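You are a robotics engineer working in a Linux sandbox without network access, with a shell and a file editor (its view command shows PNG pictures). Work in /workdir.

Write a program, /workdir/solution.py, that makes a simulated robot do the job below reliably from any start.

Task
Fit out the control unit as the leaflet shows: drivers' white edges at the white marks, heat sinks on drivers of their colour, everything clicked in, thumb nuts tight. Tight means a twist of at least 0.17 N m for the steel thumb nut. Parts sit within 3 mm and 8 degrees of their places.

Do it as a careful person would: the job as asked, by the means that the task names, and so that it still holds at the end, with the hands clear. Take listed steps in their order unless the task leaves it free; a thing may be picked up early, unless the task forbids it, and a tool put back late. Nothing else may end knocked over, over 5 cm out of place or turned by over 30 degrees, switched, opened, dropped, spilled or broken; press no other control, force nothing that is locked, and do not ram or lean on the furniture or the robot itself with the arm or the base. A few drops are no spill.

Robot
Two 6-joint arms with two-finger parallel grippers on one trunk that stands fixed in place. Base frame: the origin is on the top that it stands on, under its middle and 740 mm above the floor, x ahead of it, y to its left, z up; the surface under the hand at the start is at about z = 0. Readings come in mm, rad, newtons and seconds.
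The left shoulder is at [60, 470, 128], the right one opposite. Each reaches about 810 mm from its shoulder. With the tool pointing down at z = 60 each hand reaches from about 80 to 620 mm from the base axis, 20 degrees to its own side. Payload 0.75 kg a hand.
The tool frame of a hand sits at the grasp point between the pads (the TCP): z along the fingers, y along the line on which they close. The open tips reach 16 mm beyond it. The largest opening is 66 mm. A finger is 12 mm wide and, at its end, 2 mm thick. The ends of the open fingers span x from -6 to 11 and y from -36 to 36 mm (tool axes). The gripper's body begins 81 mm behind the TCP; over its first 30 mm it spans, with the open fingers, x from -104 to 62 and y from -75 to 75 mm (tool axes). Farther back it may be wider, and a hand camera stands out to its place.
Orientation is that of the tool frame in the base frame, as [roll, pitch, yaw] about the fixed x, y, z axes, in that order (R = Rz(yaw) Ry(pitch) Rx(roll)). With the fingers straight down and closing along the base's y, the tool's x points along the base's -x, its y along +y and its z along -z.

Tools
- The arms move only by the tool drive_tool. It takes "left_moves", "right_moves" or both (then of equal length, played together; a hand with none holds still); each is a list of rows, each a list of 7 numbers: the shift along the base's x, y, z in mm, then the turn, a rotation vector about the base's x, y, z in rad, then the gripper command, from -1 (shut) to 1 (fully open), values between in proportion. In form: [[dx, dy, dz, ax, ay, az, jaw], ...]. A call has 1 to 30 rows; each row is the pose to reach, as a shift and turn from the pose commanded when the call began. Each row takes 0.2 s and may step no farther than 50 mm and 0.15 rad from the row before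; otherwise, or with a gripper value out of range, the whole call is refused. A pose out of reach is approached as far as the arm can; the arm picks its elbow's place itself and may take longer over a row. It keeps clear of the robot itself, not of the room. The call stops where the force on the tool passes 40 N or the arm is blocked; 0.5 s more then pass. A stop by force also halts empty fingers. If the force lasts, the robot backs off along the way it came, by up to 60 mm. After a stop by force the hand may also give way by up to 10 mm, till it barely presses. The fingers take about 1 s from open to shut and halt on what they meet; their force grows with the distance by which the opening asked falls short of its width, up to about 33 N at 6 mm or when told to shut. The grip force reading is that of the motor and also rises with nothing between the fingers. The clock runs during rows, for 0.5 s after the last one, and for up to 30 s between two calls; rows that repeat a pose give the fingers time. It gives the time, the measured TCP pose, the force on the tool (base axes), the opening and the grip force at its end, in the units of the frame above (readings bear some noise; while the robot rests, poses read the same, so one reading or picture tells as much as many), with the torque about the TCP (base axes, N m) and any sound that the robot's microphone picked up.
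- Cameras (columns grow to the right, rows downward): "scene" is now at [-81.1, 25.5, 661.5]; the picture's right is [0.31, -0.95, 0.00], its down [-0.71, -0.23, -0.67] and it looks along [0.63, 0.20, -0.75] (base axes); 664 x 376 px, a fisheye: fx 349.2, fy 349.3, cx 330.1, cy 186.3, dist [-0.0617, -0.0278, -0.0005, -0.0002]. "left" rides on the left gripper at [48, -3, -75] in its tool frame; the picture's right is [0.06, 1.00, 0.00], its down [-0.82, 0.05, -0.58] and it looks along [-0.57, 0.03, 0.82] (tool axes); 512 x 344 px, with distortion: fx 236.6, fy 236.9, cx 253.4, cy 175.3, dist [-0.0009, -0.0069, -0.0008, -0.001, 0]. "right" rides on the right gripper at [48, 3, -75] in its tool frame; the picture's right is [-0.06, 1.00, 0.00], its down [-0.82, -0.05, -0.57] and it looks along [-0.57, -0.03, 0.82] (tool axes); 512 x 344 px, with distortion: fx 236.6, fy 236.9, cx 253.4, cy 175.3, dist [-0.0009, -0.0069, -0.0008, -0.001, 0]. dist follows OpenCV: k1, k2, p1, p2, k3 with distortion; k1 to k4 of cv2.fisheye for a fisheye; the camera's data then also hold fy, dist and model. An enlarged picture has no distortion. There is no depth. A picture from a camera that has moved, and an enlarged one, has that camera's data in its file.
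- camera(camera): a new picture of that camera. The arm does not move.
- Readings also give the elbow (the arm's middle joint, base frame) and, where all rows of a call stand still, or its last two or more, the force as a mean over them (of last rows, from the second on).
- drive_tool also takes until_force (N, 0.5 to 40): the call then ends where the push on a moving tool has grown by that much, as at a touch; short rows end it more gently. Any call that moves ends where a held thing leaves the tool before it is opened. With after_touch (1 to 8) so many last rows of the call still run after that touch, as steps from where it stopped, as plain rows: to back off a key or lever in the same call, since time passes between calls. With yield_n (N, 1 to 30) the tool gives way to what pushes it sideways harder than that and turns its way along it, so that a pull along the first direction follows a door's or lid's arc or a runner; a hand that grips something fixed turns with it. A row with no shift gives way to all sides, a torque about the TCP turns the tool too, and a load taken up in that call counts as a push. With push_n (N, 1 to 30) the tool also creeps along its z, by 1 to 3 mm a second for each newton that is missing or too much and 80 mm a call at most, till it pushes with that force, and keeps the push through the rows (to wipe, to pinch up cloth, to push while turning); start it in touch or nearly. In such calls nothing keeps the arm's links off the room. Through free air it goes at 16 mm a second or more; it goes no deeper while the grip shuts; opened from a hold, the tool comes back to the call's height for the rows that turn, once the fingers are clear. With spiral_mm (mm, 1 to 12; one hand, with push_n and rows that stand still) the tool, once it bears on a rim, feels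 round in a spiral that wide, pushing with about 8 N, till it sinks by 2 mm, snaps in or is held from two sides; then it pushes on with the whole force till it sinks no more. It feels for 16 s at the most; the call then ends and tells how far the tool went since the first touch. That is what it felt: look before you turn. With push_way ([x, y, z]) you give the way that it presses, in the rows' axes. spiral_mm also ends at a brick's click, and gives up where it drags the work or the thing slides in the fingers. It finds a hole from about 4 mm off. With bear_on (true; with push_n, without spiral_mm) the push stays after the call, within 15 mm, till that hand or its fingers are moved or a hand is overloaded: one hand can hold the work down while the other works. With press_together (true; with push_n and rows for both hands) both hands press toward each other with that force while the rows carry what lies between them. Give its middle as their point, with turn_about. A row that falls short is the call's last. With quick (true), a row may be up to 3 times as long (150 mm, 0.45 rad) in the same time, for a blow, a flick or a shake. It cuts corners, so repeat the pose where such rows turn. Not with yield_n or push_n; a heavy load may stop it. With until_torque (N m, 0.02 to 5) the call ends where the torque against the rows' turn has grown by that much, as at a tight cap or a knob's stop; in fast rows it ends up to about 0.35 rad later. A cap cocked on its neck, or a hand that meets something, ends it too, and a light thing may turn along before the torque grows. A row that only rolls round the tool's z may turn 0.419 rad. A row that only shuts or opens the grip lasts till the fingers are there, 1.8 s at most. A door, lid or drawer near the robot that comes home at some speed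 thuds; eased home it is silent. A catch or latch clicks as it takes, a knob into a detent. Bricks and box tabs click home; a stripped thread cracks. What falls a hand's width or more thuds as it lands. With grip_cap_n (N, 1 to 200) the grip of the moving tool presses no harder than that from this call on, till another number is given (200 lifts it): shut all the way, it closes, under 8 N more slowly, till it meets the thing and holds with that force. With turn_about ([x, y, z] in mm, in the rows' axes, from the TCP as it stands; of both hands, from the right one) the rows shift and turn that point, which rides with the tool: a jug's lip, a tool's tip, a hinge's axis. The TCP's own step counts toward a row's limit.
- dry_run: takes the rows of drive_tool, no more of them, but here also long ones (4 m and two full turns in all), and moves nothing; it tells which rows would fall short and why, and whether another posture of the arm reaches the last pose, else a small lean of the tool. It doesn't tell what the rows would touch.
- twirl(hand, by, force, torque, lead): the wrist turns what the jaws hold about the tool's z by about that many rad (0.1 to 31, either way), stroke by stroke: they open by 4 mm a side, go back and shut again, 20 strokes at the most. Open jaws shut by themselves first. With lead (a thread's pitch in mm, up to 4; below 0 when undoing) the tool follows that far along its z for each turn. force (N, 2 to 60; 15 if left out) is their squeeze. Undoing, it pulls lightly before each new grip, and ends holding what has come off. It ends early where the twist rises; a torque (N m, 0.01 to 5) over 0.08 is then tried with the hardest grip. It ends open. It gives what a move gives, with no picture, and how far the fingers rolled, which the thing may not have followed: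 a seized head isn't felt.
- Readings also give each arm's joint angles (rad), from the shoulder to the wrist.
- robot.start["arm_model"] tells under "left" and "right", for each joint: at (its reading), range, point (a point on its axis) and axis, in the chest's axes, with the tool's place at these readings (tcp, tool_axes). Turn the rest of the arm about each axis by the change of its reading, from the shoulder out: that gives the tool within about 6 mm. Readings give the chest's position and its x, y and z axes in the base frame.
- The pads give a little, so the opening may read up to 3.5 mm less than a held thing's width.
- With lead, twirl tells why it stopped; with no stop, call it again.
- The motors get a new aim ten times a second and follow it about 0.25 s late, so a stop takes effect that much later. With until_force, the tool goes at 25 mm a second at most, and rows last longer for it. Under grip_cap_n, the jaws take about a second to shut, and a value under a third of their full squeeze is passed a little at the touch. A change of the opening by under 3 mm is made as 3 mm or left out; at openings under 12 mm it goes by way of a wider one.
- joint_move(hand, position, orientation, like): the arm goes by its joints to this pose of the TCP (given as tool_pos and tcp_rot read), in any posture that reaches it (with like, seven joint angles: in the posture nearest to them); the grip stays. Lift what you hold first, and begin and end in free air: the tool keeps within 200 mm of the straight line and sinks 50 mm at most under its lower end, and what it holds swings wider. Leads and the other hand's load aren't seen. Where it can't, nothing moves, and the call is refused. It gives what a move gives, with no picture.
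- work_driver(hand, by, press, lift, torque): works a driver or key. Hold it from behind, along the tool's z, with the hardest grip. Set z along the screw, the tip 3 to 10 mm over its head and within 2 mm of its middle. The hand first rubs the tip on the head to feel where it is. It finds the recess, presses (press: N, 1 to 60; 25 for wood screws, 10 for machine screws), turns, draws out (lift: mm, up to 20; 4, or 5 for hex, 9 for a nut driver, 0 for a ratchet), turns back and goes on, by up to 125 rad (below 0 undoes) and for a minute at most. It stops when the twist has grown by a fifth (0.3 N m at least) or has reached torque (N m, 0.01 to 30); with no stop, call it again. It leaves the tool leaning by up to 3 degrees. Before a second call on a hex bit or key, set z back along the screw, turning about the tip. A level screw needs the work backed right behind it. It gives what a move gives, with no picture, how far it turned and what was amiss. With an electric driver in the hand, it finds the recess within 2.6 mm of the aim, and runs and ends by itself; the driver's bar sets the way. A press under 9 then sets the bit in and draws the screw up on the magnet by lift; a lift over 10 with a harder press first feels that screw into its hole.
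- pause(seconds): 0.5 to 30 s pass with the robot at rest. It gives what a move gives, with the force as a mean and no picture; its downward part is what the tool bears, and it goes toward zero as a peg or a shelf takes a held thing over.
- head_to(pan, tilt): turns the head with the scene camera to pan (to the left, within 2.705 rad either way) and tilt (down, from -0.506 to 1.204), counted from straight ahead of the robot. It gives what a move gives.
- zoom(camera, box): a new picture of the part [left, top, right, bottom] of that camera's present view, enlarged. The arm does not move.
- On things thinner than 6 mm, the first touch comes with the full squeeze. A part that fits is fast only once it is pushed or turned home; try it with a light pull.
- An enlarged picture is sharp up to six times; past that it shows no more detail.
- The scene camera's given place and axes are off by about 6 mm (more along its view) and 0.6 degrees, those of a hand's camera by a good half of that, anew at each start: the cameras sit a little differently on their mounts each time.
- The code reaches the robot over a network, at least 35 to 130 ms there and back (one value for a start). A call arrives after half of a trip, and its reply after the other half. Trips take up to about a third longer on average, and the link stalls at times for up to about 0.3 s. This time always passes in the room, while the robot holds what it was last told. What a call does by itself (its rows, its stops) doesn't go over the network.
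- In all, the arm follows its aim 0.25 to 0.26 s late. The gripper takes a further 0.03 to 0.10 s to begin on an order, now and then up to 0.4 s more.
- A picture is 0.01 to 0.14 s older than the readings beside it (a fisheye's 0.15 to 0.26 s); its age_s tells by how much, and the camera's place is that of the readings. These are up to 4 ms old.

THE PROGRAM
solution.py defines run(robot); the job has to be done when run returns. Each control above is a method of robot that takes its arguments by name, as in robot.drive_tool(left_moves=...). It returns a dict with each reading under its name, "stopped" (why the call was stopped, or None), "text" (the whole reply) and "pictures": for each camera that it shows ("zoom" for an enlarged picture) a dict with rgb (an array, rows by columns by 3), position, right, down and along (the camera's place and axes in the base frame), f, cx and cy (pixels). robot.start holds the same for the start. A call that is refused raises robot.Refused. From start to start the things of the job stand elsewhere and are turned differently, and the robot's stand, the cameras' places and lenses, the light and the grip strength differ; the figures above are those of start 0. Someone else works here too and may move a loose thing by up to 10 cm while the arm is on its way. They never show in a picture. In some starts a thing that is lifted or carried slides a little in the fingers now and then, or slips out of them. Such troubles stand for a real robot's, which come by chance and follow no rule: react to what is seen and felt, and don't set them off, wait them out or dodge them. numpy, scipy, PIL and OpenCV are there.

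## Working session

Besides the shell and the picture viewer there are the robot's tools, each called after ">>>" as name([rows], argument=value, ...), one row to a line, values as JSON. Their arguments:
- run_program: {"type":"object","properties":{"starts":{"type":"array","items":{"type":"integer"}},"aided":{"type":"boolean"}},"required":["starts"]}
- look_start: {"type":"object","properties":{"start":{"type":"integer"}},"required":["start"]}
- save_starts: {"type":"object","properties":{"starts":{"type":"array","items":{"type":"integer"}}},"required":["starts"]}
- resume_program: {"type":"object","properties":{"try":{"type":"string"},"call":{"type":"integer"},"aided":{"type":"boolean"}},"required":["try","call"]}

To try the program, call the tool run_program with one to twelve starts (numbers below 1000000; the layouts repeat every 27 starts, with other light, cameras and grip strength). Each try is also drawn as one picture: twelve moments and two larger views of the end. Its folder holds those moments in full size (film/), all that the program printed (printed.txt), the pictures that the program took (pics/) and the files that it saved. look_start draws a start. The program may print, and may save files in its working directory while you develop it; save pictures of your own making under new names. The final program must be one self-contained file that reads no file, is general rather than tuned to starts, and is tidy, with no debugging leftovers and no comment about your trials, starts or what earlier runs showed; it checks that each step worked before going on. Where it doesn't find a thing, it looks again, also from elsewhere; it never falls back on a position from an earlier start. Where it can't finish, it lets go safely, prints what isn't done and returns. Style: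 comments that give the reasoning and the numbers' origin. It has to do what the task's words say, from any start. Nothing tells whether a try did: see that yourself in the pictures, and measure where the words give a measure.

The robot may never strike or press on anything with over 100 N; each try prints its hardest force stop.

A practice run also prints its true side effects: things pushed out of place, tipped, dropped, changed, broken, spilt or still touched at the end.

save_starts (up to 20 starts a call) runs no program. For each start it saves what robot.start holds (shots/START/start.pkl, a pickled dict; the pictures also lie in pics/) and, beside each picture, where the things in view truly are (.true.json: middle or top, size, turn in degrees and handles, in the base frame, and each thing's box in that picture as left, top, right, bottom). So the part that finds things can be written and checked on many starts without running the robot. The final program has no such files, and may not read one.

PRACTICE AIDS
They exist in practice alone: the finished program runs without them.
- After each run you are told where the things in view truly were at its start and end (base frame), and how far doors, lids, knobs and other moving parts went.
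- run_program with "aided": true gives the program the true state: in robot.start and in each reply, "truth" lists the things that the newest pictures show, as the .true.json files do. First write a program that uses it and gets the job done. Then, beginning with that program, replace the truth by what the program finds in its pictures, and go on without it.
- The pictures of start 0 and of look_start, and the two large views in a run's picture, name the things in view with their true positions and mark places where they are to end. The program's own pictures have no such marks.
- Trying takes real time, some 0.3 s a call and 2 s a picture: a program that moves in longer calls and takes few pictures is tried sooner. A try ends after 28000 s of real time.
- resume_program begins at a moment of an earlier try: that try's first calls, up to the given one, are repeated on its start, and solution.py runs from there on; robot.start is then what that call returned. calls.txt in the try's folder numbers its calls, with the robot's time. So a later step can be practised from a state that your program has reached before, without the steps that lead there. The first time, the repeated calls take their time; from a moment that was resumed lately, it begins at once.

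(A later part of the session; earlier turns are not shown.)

View /workdir/m.png

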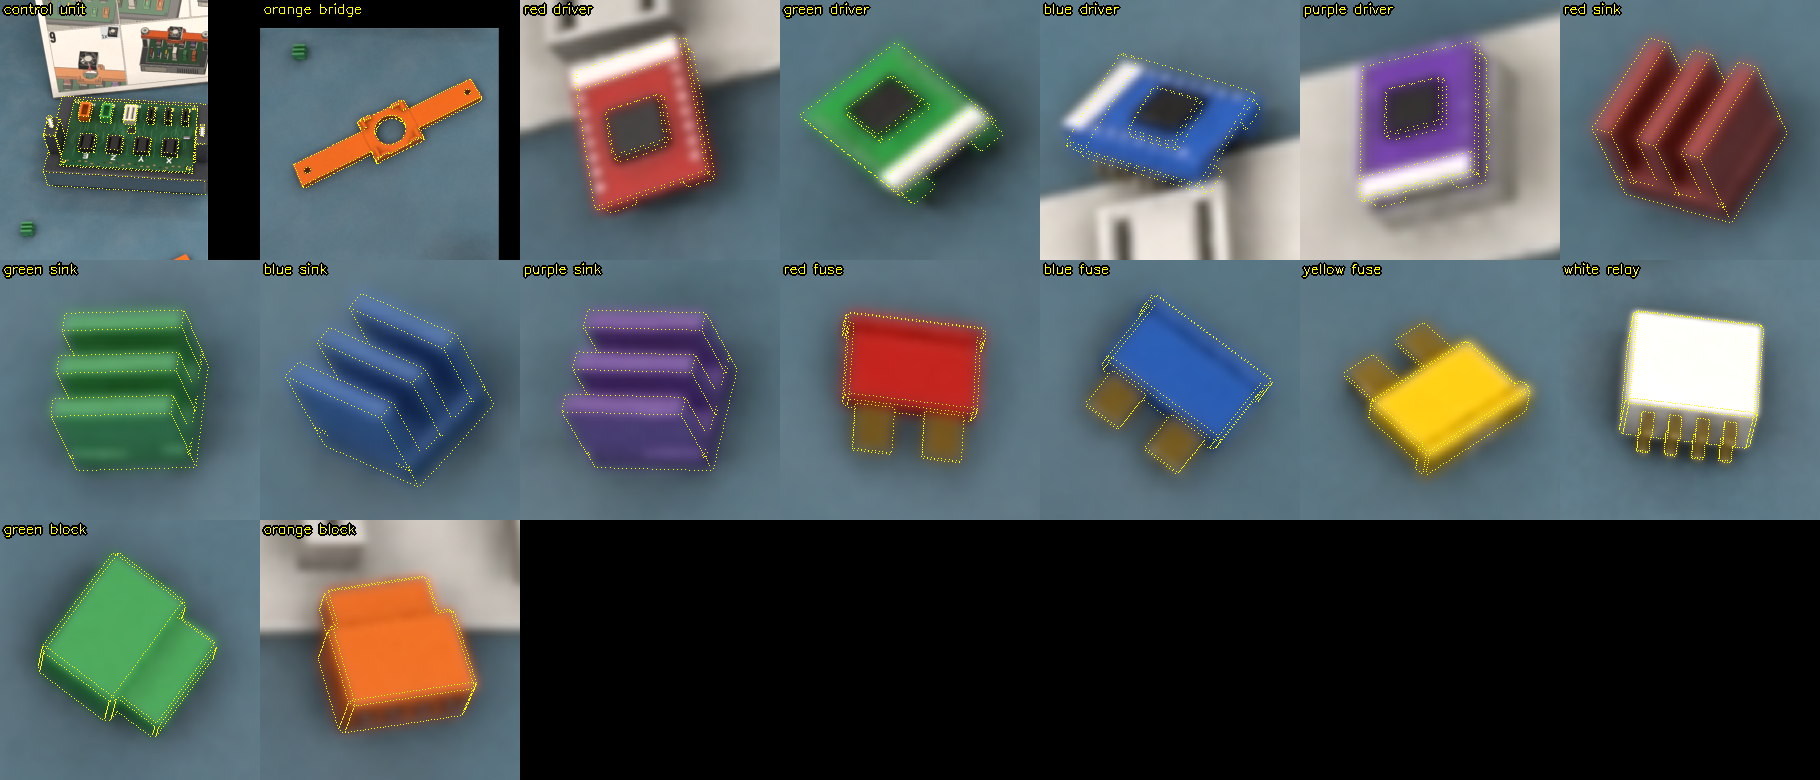

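```bash
cd /workdir && ls && wc -l src/*.py dev/*.py && cat build.sh
```

```text
__pycache__
build.sh
dev
m.png
pics
runs
shots
show_truth.py
solution.py
src
start0
   86 src/10_maths.py
  117 src/20_solids.py
  154 src/30_models.py
  158 src/40_vision.py
  101 src/45_search.py
  143 src/50_arm.py
   16 dev/an1.py
   40 dev/base0.py
   23 dev/cal1.py
   35 dev/cal2.py
   21 dev/cal3.py
   30 dev/cal4.py
  111 dev/common.py
   34 dev/geo_brg.py
   23 dev/geo_finger.py
   42 dev/geo_finger2.py
   40 dev/geo_finger3.py
   16 dev/geo_finger4.py
   62 dev/geo_parts.py
   28 dev/geo_unit.py
   15 dev/geo_unit2.py
   27 dev/geo_unit3.py
   61 dev/kin0.py
   11 dev/mont.py
   20 dev/ortho.py
   19 dev/plot.py
   20 dev/reach.py
   17 dev/stats.py
   24 dev/t1.py
   28 dev/t2.py
   14 dev/t3.py
   20 dev/x_survey.py
 1556 total
#!/bin/bash
# build.sh [extra files]: concatenates src into solution.py
cd /workdir; cat src/[0-9]*.py "$@" > solution.py; python3 -m py_compile solution.py && wc -l solution.py
```

```bash
cd /workdir && cat src/10_maths.py src/20_solids.py src/30_models.py
```

```text
import functools
import itertools

import cv2
import numpy as np
from scipy.optimize import least_squares
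from scipy.spatial import ConvexHull
from scipy.spatial.transform import Rotation

# ------------------------------------------------------------------ poses (4 x 4 matrices; mm, rad)

DEG = np.pi / 180
EYE = np.eye(4)


def pose(R=np.eye(3), p=(0, 0, 0)):
    T = np.eye(4)
    T[:3, :3], T[:3, 3] = R, p
    return T


def shift(x=0.0, y=0.0, z=0.0):
    return pose(p=(x, y, z))


def rx(a):
    c, s = np.cos(a), np.sin(a)
    return np.array([[1, 0, 0], [0, c, -s], [0, s, c]])


def ry(a):
    c, s = np.cos(a), np.sin(a)
    return np.array([[c, 0, s], [0, 1, 0], [-s, 0, c]])


def rz(a):
    c, s = np.cos(a), np.sin(a)
    return np.array([[c, -s, 0], [s, c, 0], [0, 0, 1]])


def inv(T):
    return pose(T[:3, :3].T, -T[:3, :3].T @ T[:3, 3])


def carry(T, points):
    return np.asarray(points, float) @ T[:3, :3].T + T[:3, 3]


def rotvec(R):
    return Rotation.from_matrix(R[:3, :3]).as_rotvec()


def rotation(w):
    return cv2.Rodrigues(np.asarray(w, float))[0]


def step(x):
    """The pose that shifts by x[:3] and turns by the rotation vector x[3:]."""
    return pose(rotation(x[3:]), x[:3])


def gap(A, B):
    """Shift and rotation vector from pose A to pose B, in A's axes: A @ step(gap(A, B)) is B."""
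    D = inv(A) @ B
    return np.r_[D[:3, 3], rotvec(D)]


def norm(v):
    return float(np.linalg.norm(v))


def unit(v):
    return v / (np.linalg.norm(v, axis=-1, keepdims=True) + 1e-12)


def wrap(a):
    return (a + np.pi) % (2 * np.pi) - np.pi


def yaw_of(T):
    return np.arctan2(T[1, 0], T[0, 0])


def flat(x, y, yaw, z=0.0):
    return pose(rz(yaw), (x, y, z))


# ------------------------------------------------------------------ shapes made of convex solids

# Colours of faces that look up, as the cameras show them under neutral light (RGB).
PAINTS = {
    'mat': (88, 112, 124), 'black': (48, 46, 45), 'finger': (30, 30, 30), 'case': (72, 70, 73),
    'pcb': (45, 92, 52), 'white': (225, 220, 208), 'steel': (135, 135, 135), 'brass': (160, 128, 50),
    'red': (190, 42, 36), 'green': (58, 160, 72), 'blue': (35, 80, 180), 'purple': (120, 60, 170),
    'yellow': (222, 182, 32), 'orange': (225, 105, 42), 'hole': (16, 16, 16),
}
PAINT_NO = {name: i for i, name in enumerate(PAINTS)}
PAINT_RGB = np.array(list(PAINTS.values()), float)


class Solid:
    """The convex hull of some points. A decal is drawn but takes no room."""

    def __init__(self, points, paint, decal=False):
        self.points = np.array(points, float)
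        self.paint, self.decal = PAINT_NO[paint], decal
        planes = []
        for e in ConvexHull(self.points).equations:
            if not any(np.abs(e - known).max() < 1e-4 for known in planes):
                planes.append(e)
        self.planes = np.array(planes)
        self.middle = (self.points.min(0) + self.points.max(0)) / 2
        self.radius = np.linalg.norm(self.points - self.middle, axis=1).max()
        on = np.abs(self.points @ self.planes[:, :3].T + self.planes[:, 3]) < 1e-4
        shared = np.triu(on.astype(int) @ on.T.astype(int), 1)
        self.edges = [(a, b, *np.flatnonzero(on[a] & on[b])[:2]) for a, b in np.argwhere(shared >= 2)]


def box(x, y, z, paint, bevel=0.0, decal=False):
    """x, y, z: (low, high), or one number for a width centred on 0."""
    spans = np.array([s if np.ndim(s) else (-s / 2, s / 2) for s in (x, y, z)], float)
    middle, half = spans.mean(1), np.abs(spans[:, 1] - spans[:, 0]) / 2
    halves = [half - bevel * (1 - axis) for axis in np.eye(3)] if bevel else [half]
    return Solid([middle + h * s for h in halves for s in itertools.product((-1, 1), repeat=3)], paint, decal)


def about(middle, width):
    return middle - width / 2, middle + width / 2


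def disc(x, y, width, z, paint, sides=24, decal=False):
    angles = np.arange(sides) * 2 * np.pi / sides
    return Solid([(x + width / 2 * np.cos(a), y + width / 2 * np.sin(a), h) for h in z for a in angles], paint, decal)


class Shape:
    """Solids that move as one, with points sampled along their edges every so many mm."""

    def __init__(self, solids, spacing=0.7):
        self.solids = solids
        corners = np.vstack([s.points for s in solids])
        self.low, self.high = corners.min(0), corners.max(0)
        self.middle, self.radius = (self.low + self.high) / 2, norm(self.high - self.low) / 2
        self.corners = corners[ConvexHull(corners).vertices]
        rows = []
        for k, solid in enumerate(solids):
            for a, b, f, g in solid.edges:
                A, B = solid.points[a], solid.points[b]
                if norm(B - A) > 0.8:
                    n = max(1, round(norm(B - A) / spacing))
                    rows += [np.r_[A + (B - A) * (i + 0.5) / n, unit(B - A), solid.planes[f, :3], solid.planes[g, :3],
                                   k, a, b] for i in range(n)]
        rows = np.array(rows)
        rows = rows[self.distance(rows[:, :3]) > -0.03]
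        self.edge_at, self.edge_way, self.face_a, self.face_b = (rows[:, i:i + 3] for i in (0, 3, 6, 9))
        self.edge_id = rows[:, 12:].astype(int)
        self.edge_sharp = (self.face_a * self.face_b).sum(1) < np.cos(35 * DEG)

    def distance(self, points):
        """Lower bound of each point's distance from the shape, below 0 inside."""
        best = np.full(len(points), np.inf)
        for s in self.solids:
            if not s.decal:
                best = np.minimum(best, (points @ s.planes[:, :3].T + s.planes[:, 3]).max(1))
        return best


def cast(bodies, origin, rays):
    """First hit of each unit ray on the (shape, pose) pairs: depth, paint, normal and number of the body."""
    n = len(rays)
    depth, paint, body = np.full(n, np.inf), np.zeros(n, int), np.full(n, -1)
    normal = np.tile([0.0, 0.0, 1.0], (n, 1))

    def passing(middle, radius, d):
        along = d @ middle
        return (middle @ middle - along * along < radius * radius) & (along > -radius)

    for k, (shape, T) in enumerate(bodies):
        R = T[:3, :3]
        o = (origin - T[:3, 3]) @ R
        chosen = np.flatnonzero(passing(carry(T, shape.middle) - origin, shape.radius, rays))
        local = rays[chosen] @ R
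        for s in shape.solids if len(chosen) else ():
            near = np.flatnonzero(passing(s.middle - o, s.radius, local))
            if not len(near):
                continue
            slope = local[near] @ s.planes[:, :3].T
            t = -(s.planes[:, :3] @ o + s.planes[:, 3]) / np.where(slope == 0, 1e-12, slope)
            entering = np.where(slope < 0, t, -np.inf)
            face = entering.argmax(1)
            enter = entering[np.arange(len(near)), face]
            index = chosen[near]
            hit = (enter < np.where(slope < 0, np.inf, t).min(1)) & (enter > 0) & (enter < depth[index])
            index = index[hit]
            depth[index], paint[index], body[index] = enter[hit], s.paint, k
            normal[index] = s.planes[face[hit], :3] @ R.T
    return depth, paint, normal, body


def shaded(paint, normal):
    """The light comes from above: upright faces show about half as bright as those that look up."""
    return PAINT_RGB[paint] * (0.5 + 0.5 * np.clip(normal[:, 2:], -0.3, 1))


# ------------------------------------------------------------------ the things of the job
# All sizes were measured from close pictures. A part's origin is the middle of the face that it sits on
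# when it is fitted, with z up and x along the unit.

PCB_TOP, POST_TOP, STUD_TOP = 42.2, 76.2, 94.0
BACK_ROW, FRONT_ROW, POST_X = 22.0, -30.0, 95.0
# The leaflet's order, from the unit's -x end.
DRIVER_X = {'red': -54.0, 'green': -18.0, 'blue': 18.0, 'purple': 54.0}
FUSE_X = {'red': -70.0, 'blue': -47.0, 'yellow': -24.0}
RELAY_X = 4.0
BLOCK_X = {'green': 36.0, 'orange': 65.0}
SOCKET_TOP = {'driver': 50.65, 'fuse': 52.15, 'relay': 51.2, 'block': 53.2}
CHIP_TOP, CHIP_Y, BRIDGE_TOP, NUT_TOP = 7.5, 1.5, 8.8, 13.0
SIDES = (-1, 1)


def unit_solids():
    def socket(kind, x, y, width, depth, paint):
        return box(about(x, width), about(y, depth), (PCB_TOP, SOCKET_TOP[kind]), paint)

    solids = [box(210, 130, (6, 37.1), 'case'), box(170, 112.1, (39.6, PCB_TOP), 'pcb'),
              box(10, about(-6, 10), (PCB_TOP, 42.9), 'black'), socket('relay', RELAY_X, FRONT_ROW, 16.2, 28.1, 'white')]
    for x in DRIVER_X.values():
        solids += [socket('driver', x, BACK_ROW, 20, 24, 'black'), box(about(x, 14.3), (4.85, 8.1), (PCB_TOP, 42.4), 'white')]
    solids += [socket('fuse', x, FRONT_ROW, 9, 22, 'black') for x in FUSE_X.values()]
    solids += [socket('block', x, FRONT_ROW, 14.1, 25.1, colour) for colour, x in BLOCK_X.items()]
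    for side in SIDES:
        solids += [box(about(side * POST_X, 16), about(BACK_ROW, 30), (36, POST_TOP), 'case', 0.9),
                   disc(side * POST_X, BACK_ROW, 5.8, (POST_TOP, STUD_TOP), 'white', 12)]
        solids += [disc(side * 80, y, 5, (PCB_TOP, 43.6), 'steel', 10) for y in (-51, 51)]
    return solids


def driver_solids(colour):
    solids = [box(18, 25, (4, 5.4), colour), box(17, (-12.5, -8.9), (4, 5.85), 'white'),
              box(9, about(CHIP_Y, 9), (5, CHIP_TOP), 'black', 0.4)]
    for side in SIDES:
        solids += [box(about(side * 6.35, 4.3), 23.7, (0, 4), colour)]
        solids += [box(about(side * 6.35, 0.65), about((k - 3.5) * 2.54, 0.65), (-5.8, 0), 'brass') for k in range(8)]
    return solids


def sink_solids(colour):
    return [box(14, 14, (0, 3.6), colour)] + [box(14, about(y, 2.4), (3, 13), colour) for y in (-5.8, 0, 5.8)]


def fuse_solids(colour):
    return [box(4, 18, (0, 11), colour, 0.6), box(5, 19, (10.4, 12.4), colour, 0.3)] + [
        box(0.6, about(side * 4.7, 5.3), (-6.6, 0), 'brass') for side in SIDES]


def relay_solids(colour):
    return [box(14, 28, (0, 24), colour, 0.8)] + [box(about(side * 3.2, 0.6), about((k - 1.5) * 5.85, 2.6), (-5.8, 0), 'brass')
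                                                   for side in SIDES for k in range(4)]


def block_solids(colour):
    return [box(12, 22, (0, 15), colour, 0.8), box(7, 18, (-7.8, 1), colour, 0.5)]


def bridge_solids(colour):
    solids, top = [], (BRIDGE_TOP - 1, BRIDGE_TOP + 0.02)
    for s in SIDES:
        solids += [box((s * 28, s * 106), 26, (0, BRIDGE_TOP), colour), disc(s * POST_X, 0, 6.8, top, 'hole', 16, decal=True)]
        for t in SIDES:
            solids += [box((s * 21.9, s * 24.8), (t * 13, t * 24.8), (top[0], 13), colour),
                       box((s * 13, s * 20.5), (t * 21.9, t * 24.8), (top[0], 13), colour)]
    # The plate in the middle, as wedges round its hole.
    ways = [np.array([np.cos(a), np.sin(a)]) for a in np.arange(17) * np.pi / 8]
    for pair in zip(ways, ways[1:]):
        ring = [p for way in pair for p in (17.2 * way, way / np.abs(way).max() * [28, 25])]
        solids.append(Solid([(*p, z) for p in ring for z in (0, BRIDGE_TOP)], colour))
    return solids


def nut_solids(colour):
    return [disc(0, 0, 23.4, (4, NUT_TOP), colour), disc(0, 0, 14, (0, 4), colour, 12),
            disc(0, 0, 6.3, (12, NUT_TOP + 0.02), 'hole', 16, decal=True)]


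def fan_solids(colour):
    return [box(40, 40, (0, 15), colour), disc(0, 0, 17.5, (14, 15.02), 'white', decal=True)]


UNIT = Shape(unit_solids(), 1.5)
LYING = ry(np.pi / 2)


class Part:
    """A part of the job. seat is its place in the unit's frame; T is where it is, None while that is unknown."""

    def __init__(self, kind, colour, solids, seat, turns=2, lying=False):
        self.kind, self.colour, self.name = kind, colour, f'{colour} {kind}'
        self.shape, self.seat, self.lying = Shape(solids(colour), 1.0 if kind == 'bridge' else 0.5), seat, lying
        self.turns = turns      # so many turns about its z leave it looking the same
        self.T, self.fitted = None, False

    def twins(self, T):
        return [T @ pose(rz(2 * np.pi * k / self.turns)) for k in range(self.turns)]

    def resting(self, R, place):
        """Its pose on the table, turned by R, with its middle over that place."""
        middle = R @ self.shape.middle
        return pose(R, (place[0] - middle[0], place[1] - middle[1], -(self.shape.corners @ R[2]).min()))

    def usual_poses(self, place):
        yaws = np.arange(0, 360 / (1 if self.lying else self.turns), 6 if self.kind == 'bridge' else 15) * DEG
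        return [self.resting(rz(yaw) @ (LYING if self.lying else np.eye(3)), place) for yaw in yaws]

    def any_poses(self, place):
        """Rotations some 25 degrees apart."""
        ups = [(0, 0), (np.pi, 0)] + [(lean * DEG, a) for lean, n in ((25, 6), (55, 10), (90, 12), (135, 8))
                                      for a in np.arange(0, 2 * np.pi / self.turns - 0.01, 2 * np.pi / n)]
        return [self.resting(rz(yaw) @ ry(lean) @ rz(a), place) for lean, a in ups for yaw in np.arange(0, 360, 24) * DEG]


def parts_in_order():
    """The leaflet's steps 2 to 9."""
    on_driver, on_bridge = SOCKET_TOP['driver'] + CHIP_TOP, POST_TOP + BRIDGE_TOP
    return [
        *(Part('driver', c, driver_solids, shift(x, BACK_ROW, SOCKET_TOP['driver']), 1) for c, x in DRIVER_X.items()),
        *(Part('sink', c, sink_solids, shift(x, BACK_ROW + CHIP_Y, on_driver)) for c, x in DRIVER_X.items()),
        *(Part('fuse', c, fuse_solids, shift(x, FRONT_ROW, SOCKET_TOP['fuse']), lying=True) for c, x in FUSE_X.items()),
        Part('relay', 'white', relay_solids, shift(RELAY_X, FRONT_ROW, SOCKET_TOP['relay']), lying=True),
        *(Part('block', c, block_solids, shift(x, FRONT_ROW, SOCKET_TOP['block']), lying=True) for c, x in BLOCK_X.items()),
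        Part('bridge', 'orange', bridge_solids, shift(0, BACK_ROW, POST_TOP)),
        *(Part('nut', 'steel', nut_solids, shift(side * POST_X, BACK_ROW, on_bridge), 24) for side in SIDES),
        Part('fan', 'black', fan_solids, shift(0, BACK_ROW, on_bridge), 4)]


# ------------------------------------------------------------------ the hand, in its tool frame

TIP = np.array([3.3, 0.0, 16.0])        # the middle between the fingers' ends, which are 10 mm wide


def finger_solids(opening):
    """Each finger is an A-frame. From its end, the inner face falls back by 0.10 mm a mm and the outer by 0.46."""
    solids = []
    for side in SIDES:
        def prism(*corners):
            return Solid([(x, side * (opening / 2 + y), z) for x, z in corners
                          for y in (0.103 * (16 - max(z, -34)), 1.8 + 0.455 * (16 - max(z, -34)))], 'finger')

        solids += [prism((3.3, 16), (8.3, 16), (17.9, -34), (8.2, -34), (2, -1.5)),
                   prism((3.3, 16), (-1.7, 16), (-20.1, -34), (-9.9, -34), (2, -1.5)),
                   prism((17.9, -34), (8.2, -34), (19, -58), (27, -60), (29, -52), (27, -46)),
                   prism((-20.1, -34), (-9.9, -34), (-18, -58), (-28, -58)), prism((-27, -56), (26, -56), (22, -70), (-22, -70))]
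    return solids


@functools.cache
def fingers(opening):
    return Shape(finger_solids(opening), 0.7)
```

```bash
cd /workdir && cat src/40_vision.py src/45_search.py
```

```text
# ------------------------------------------------------------------ fitting shapes to pictures

# On log colours: shadows change all three channels alike, so brightness counts less than hue.
HUE_FIRST = 1.5 * np.eye(3) - np.full((3, 3), 1.0 / 3)


class View:
    """A picture without distortion and the pose T of its camera (x right, y down, z along the view).

    tint is the camera's colour cast; the exposure is the picture's own, and the mat in it tells that.
    """

    def __init__(self, picture, T, tint=None):
        self.rgb = cv2.GaussianBlur(picture['rgb'].astype(np.float32), (0, 0), 0.8)
        self.height, self.width = self.rgb.shape[:2]
        self.f, self.centre, self.T = picture['f'], np.array([picture['cx'], picture['cy']]), T
        cast_on_mat = np.log(self.rgb[::6, ::6].reshape(-1, 3) + 1) - np.log(PAINT_RGB[0])
        level = cast_on_mat.mean(1)
        hue = cast_on_mat - level[:, None]
        if tint is None:
            tint = np.zeros(3)
            for width in (0.2, 0.15, 0.1, 0.06, 0.04):
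                weight = np.exp(-((hue - tint) ** 2).sum(1) / width ** 2) * (level > -0.6)
                tint = weight @ hue / (weight.sum() + 1e-9)
        on_mat = (np.linalg.norm(hue - tint, axis=1) < 0.06) & (level > -0.7)
        self.tint, self.gain = tint, np.exp(tint + (np.percentile(level[on_mat], 65) if on_mat.mean() > 0.03 else 0.1))

    @property
    def origin(self):
        return self.T[:3, 3]

    def project(self, points):
        X = (points - self.origin) @ self.T[:3, :3]
        return self.centre + self.f * X[..., :2] / np.maximum(X[..., 2:], 1e-3)

    def rays(self, pixels):
        return unit(np.c_[(pixels - self.centre) / self.f, np.ones(len(pixels))]) @ self.T[:3, :3].T

    def inside(self, pixels, border=0.0):
        return ((pixels >= border) & (pixels <= [self.width - 1 - border, self.height - 1 - border])).all(-1)

    def scale(self, point):
        """Pixels per mm at that point."""
        return self.f / max(1.0, (point - self.origin) @ self.T[:3, 2])

    def sample(self, pixels, image=None):
        pixels = np.asarray(pixels, np.float32)
        return cv2.remap(self.rgb if image is None else image, pixels[..., 0], pixels[..., 1], cv2.INTER_LINEAR,
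                         borderMode=cv2.BORDER_REPLICATE)


class Outline:
    """The edge points of a shape at pose T that a view should show, and the colour step expected at each."""

    def __init__(self, view, shape, T, others=(), most=700, blind=()):
        R = T[:3, :3]
        P = carry(T, shape.edge_at)
        sight = (P - view.origin) @ R
        front_a, front_b = (sight * shape.face_a).sum(1) < 0, (sight * shape.face_b).sum(1) < 0
        drawn = (front_a != front_b) | (front_a & shape.edge_sharp)
        index = np.flatnonzero(drawn & view.inside(view.project(P), 4) & ((P - view.origin) @ view.T[:3, 2] > 10))
        index = index[np.linspace(0, len(index) - 1, min(len(index), 2 * most)).astype(int)]
        P, n = P[index], len(index)
        at = view.project(P)
        along = unit(view.project(P + 0.1 * shape.edge_way[index] @ R.T) - at)
        across = np.c_[-along[:, 1], along[:, 0]]
        # One ray at the edge tells whether it is hidden; one to each side tells what it separates.
        rays = view.rays(np.vstack([at, at + 1.5 * across, at - 1.5 * across]))
        depth, paint, normal, body = cast([(shape, T), *others], view.origin, rays)
        colour = np.log(shaded(paint, normal) + 10)
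        a, b = slice(n, 2 * n), slice(2 * n, None)
        self.crease = (paint[a] == paint[b]) & (body[a] == body[b])
        keep = (depth[:n] > np.linalg.norm(P - view.origin, axis=1) - 0.15) & ((body[a] == 0) | (body[b] == 0))
        keep &= ~self.crease | ((normal[a] * normal[b]).sum(1) < 0.85)
        # Where the outline of what hides the shape is itself unsure, stay a few pixels away from it.
        if blind and n:
            for side in (-6, 6):
                for way in (across, along):
                    keep &= cast(blind, view.origin, view.rays(at + side * way))[0] > np.linalg.norm(P - view.origin, axis=1) + 3
        self.index, self.points, self.across = index[keep], shape.edge_at[index[keep]], across[keep]
        self.crease, self.change = self.crease[keep], ((colour[a] - colour[b]) @ HUE_FIRST)[keep]
        self.rim = ((body[a] == 0) != (body[b] == 0))[keep]

    def match(self, view, T, reach):
        """Looks up to reach pixels across each edge for its colour step: pixel, offset and strength (0 to 1)."""
        at = view.project(carry(T, self.points))
        stride = max(1.0, reach / 12)
        count = int(np.ceil(reach / stride)) + 2
        offsets = np.arange(-count, count + 1) * stride
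        line = view.sample(at[:, None] + offsets[:, None] * self.across[:, None])
        rise = ((line[:, 2:] - line[:, :-2]) / (line.mean(1, keepdims=True) + 10)) @ HUE_FIRST
        size = np.linalg.norm(rise, axis=2)
        answer = (rise * unit(self.change)[:, None]).sum(2)
        answer *= np.clip(answer / (size + 1e-6) * 1.4, 0, 1)
        # Which of two faces of one colour is the brighter depends on the lamps: either sign counts there.
        unsigned = self.crease | (np.linalg.norm(self.change, axis=1) < 0.15)
        answer[unsigned] = size[unsigned]
        enough = np.where(unsigned, 0.12, np.clip(0.3 * np.linalg.norm(self.change, axis=1), 0.08, 0.3))[:, None]
        before, mid, after = answer[:, :-2], answer[:, 1:-1], answer[:, 2:]
        offsets = offsets[2:-2]
        merit = np.tanh(mid / enough) * ((mid >= before) & (mid > after)) * np.exp(-0.7 * (offsets / reach) ** 2)
        rows, k = np.arange(len(at)), merit.argmax(1)
        before, mid, after = before[rows, k], mid[rows, k], after[rows, k]
        fine = np.clip(0.5 * (before - after) / np.minimum(before - 2 * mid + after, -1e-6), -1, 1)
        strength = np.tanh(np.maximum(mid - 0.02, 0) / enough[:, 0]) * (merit[rows, k] > 0)
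        return at, offsets[k] + fine * stride, strength


def pixel_slopes(view, T, points, across):
    """How far each edge moves across itself in the picture for a small step of the pose T."""
    X = (carry(T, points) - view.origin) @ view.T[:3, :3]
    slope = np.c_[across, -(across * X[:, :2]).sum(1) / X[:, 2]] * (view.f / X[:, 2:])
    slope = slope @ view.T[:3, :3].T @ T[:3, :3]
    return np.c_[slope, np.cross(points, slope)]


class Fit:
    """A pose T, the share of the expected edges found there, their number, and T's information matrix."""

    def __init__(self, T, score=0.0, count=0, info=np.zeros((6, 6))):
        self.T, self.score, self.count, self.info = T, score, count, info


def stiffness(sigmas, axes=np.eye(3)):
    """Information matrix of spreads (3 in mm, 3 in degrees) that are given along the rows of axes."""
    A = np.kron(np.eye(2), axes)
    return A.T @ np.diag(1 / (np.array(sigmas, float) * [1, 1, 1, DEG, DEG, DEG]) ** 2) @ A


def fit(view, shape, T, prior, reach=2.0, others=(), blind=(), expected=None, most=700):
    """Pulls the shape's edges onto the picture's, from up to reach mm away.

    prior is an information matrix in the shape's axes that ties the pose to expected (T if left out).
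    """
    expected = T if expected is None else expected
    reach = float(np.clip(reach * view.scale(carry(T, shape.middle)), 3, 60))
    reaches = [reach]
    while reaches[-1] > 2.5:
        reaches.append(max(2.5, reaches[-1] * 0.6))
    for reach in reaches + [2.0]:
        outline = Outline(view, shape, T, others, most, blind)
        if len(outline.points) < 12:
            return Fit(T)
        at, offset, strength = outline.match(view, T, reach)
        # Creases of bevels lie close together and mislead from afar; neighbouring points err alike,
        # so all together count as some 60 independent ones.
        trust = np.where(outline.crease, 0.15 if reach > 5 else 0.5, 1.0)
        spread = max(0.4, reach / 5)
        for _ in range(4):
            miss = offset + ((at - view.project(carry(T, outline.points))) * outline.across).sum(1)
            weight = trust * strength / (1 + (miss / (1.5 * spread)) ** 2) ** 2 * min(1, 60 / len(miss)) / spread ** 2
            J = pixel_slopes(view, T, outline.points, outline.across)
            info = J.T @ (J * weight[:, None])
            T = T @ step(np.linalg.solve(info + prior, J.T @ (weight * miss) + prior @ gap(T, expected)))
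    score = (trust * np.minimum(1, 1.5 * strength) * np.exp(-(miss / 1.2) ** 2)).sum() / trust.sum()
    return Fit(T, score, len(miss), info)


# ------------------------------------------------------------------ searching for shapes by their colours

# How bright a face may be, against its paint: one that looks up, and one that is upright or in a shadow.
SHADES = np.array([[0.62, 0.8, 1.0, 1.25], [0.28, 0.4, 0.56, 0.78]])


def likeness(colours, gain):
    """How well each colour fits each paint, lit and shaded, from 0 to 1: shape (..., paints, 2)."""
    expected = np.log(np.minimum(255, PAINT_RGB[:, None, None] * SHADES[..., None] * gain) + 12).reshape(-1, 3)
    grey = np.ones(3) / np.sqrt(3)
    hue = expected - np.log(gain)
    hue -= hue.mean(1, keepdims=True)
    strength = np.linalg.norm(hue, axis=1, keepdims=True)
    along = unit(hue + [1e-3, 0, -1e-3])
    # Gloss washes a colour out but hardly shifts its hue, hence the wider spread along it.
    axes = np.stack([along / (0.06 + 0.25 * strength), np.cross(grey, along) / (0.06 + 0.08 * strength),
                     np.broadcast_to(grey / 0.35, along.shape)], 1).astype(np.float32)
    miss = np.log(colours.reshape(-1, 3) + 12) @ axes.reshape(-1, 3).T - (axes @ expected[..., None]).ravel().astype(np.float32)
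    cost = (miss * miss).reshape(len(miss), len(PAINTS), 2, -1, 3).sum(4).min(3)
    return np.exp(-cost / 2).reshape(*colours.shape[:-1], len(PAINTS), 2)


def grown(mask, cells):
    size = 2 * int(round(cells)) + 1
    return cv2.dilate(mask.astype(np.uint8), cv2.getStructuringElement(cv2.MORPH_ELLIPSE, (size, size))) > 0


class Patch:
    """A square of cells round a point of a view, and for each paint what a cell gains from being of that paint
    rather than the mat or one of the known bodies, whose places may be off by doubt mm."""

    def __init__(self, view, centre, radius, spread, known, doubt):
        self.view, self.centre, self.cell = view, centre, max(radius / 20, (radius + spread) / 70)
        self.half, self.rim = int((radius + spread) / self.cell) + 4, int(radius / self.cell) + 3
        sight = unit(centre - view.origin)
        right = unit(np.cross(view.T[:3, 1], sight))
        k = np.arange(-self.half, self.half + 1) * self.cell
        self.points = centre + k[None, :, None] * right + k[:, None, None] * np.cross(sight, right)
        self.rays = unit(self.points - view.origin)
        at = view.project(self.points)
        blurred = cv2.GaussianBlur(view.rgb, (0, 0), max(0.1, 0.3 * self.cell * view.scale(centre)))
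        like = likeness(view.sample(at, blurred), view.gain)
        depth, paint, _, body = (a.reshape(len(k), len(k), *a.shape[1:]) for a in cast(known, view.origin, self.rays.reshape(-1, 3)))
        ground = like[..., 0, :].max(2)
        for p in np.unique(paint[body >= 0]):
            ground = np.maximum(ground, like[..., p, :].max(2) * grown((paint == p) & (body >= 0), doubt / self.cell))
        self.open = view.inside(at) & ~grown(depth < norm(centre - view.origin) - radius, 1)
        self.gain = (like - ground[..., None, None]) * self.open[..., None, None]

    def stencil(self, shape, T, window):
        """Weights on the gains: the shape's faces, and against them its main paint in a band outside it."""
        rays = self.rays[window]
        _, paint, normal, body = cast([(shape, T)], self.view.origin, rays.reshape(-1, 3))
        face = np.where(body < 0, -1, 2 * paint + (normal[:, 2] < 0.55)).reshape(rays.shape[:2])
        gain, inside = self.gain.reshape(*self.open.shape, -1), face >= 0
        beyond = -np.clip(self.gain[..., shape.solids[0].paint, :].max(2), 0, 1)
        return [(gain[..., f], face == f) for f in np.unique(face[inside])] + [(beyond, grown(inside, 3) & ~grown(inside, 0.6))], inside

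    def best_place(self, shape, T, level):
        """Slides the shape, which T has at the patch's centre, to where it gains most: gain (mm2) and pose."""
        window = (slice(self.half - self.rim, self.half + self.rim + 1),) * 2
        total = sum(cv2.matchTemplate(np.ascontiguousarray(gain, np.float32), mask.astype(np.float32), cv2.TM_CCORR)
                    for gain, mask in self.stencil(shape, T, window)[0])
        row, column = np.unravel_index(total.argmax(), total.shape)
        way = self.points[row + self.rim, column + self.rim] - self.view.origin
        way = way * ((self.centre - self.view.origin)[2] / way[2] if level else 1)
        return total.max() * self.cell ** 2, shift(*(self.view.origin + way - self.centre)) @ T

    def judge(self, shape, T):
        """The gain (mm2) of the shape at T, and its share of the shape's visible area."""
        layers, inside = self.stencil(shape, T, (slice(None),) * 2)
        total = sum(gain[mask].sum() for gain, mask in layers)
        return total * self.cell ** 2, total / max((inside & self.open).sum(), 0.3 * inside.sum(), 1)


def locate(view, shape, guesses, spread, sigmas, known=(), blind=(), doubt=3.0, level=True, tries=4):
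    """The best fit of a shape that lies within spread mm of one of the guesses, which share their place.

    sigmas say how far the edges may pull it from there, in the base frame's axes. With level, it is slid along
    the table rather than across the view. The fit also carries the gain and share of its colours.
    """
    known = [*known, *blind]
    centre = carry(guesses[0], shape.middle)
    for spread in [spread] + [shape.radius / 3] * bool(spread > 0.1 * norm(centre - view.origin)):
        patch, found = Patch(view, centre, shape.radius, spread, known, doubt), []
        for T in guesses:
            lift = np.array([0, 0, carry(T, shape.middle)[2] - centre[2]]) * level
            sight = unit(centre - view.origin)
            along = sight * lift[2] / min(sight[2], -0.2)
            found.append(patch.best_place(shape, shift(*(centre + along - carry(T, shape.middle))) @ T, level))
        found.sort(key=lambda entry: -entry[0])
        centre = carry(found[0][1], shape.middle)
        guesses = [T for _, T in found[:max(12, len(found) // 8)]]
    fits = []
    for _, T in found[:tries]:
        prior = stiffness(sigmas, T[:3, :3])
        result = fit(view, shape, T, prior, 2.5 * patch.cell, known, blind, most=250)
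        result.gain, result.share = patch.judge(shape, result.T)
        fits.append(result)
    return max(fits, key=lambda f: f.gain * (0.5 + f.score))
```

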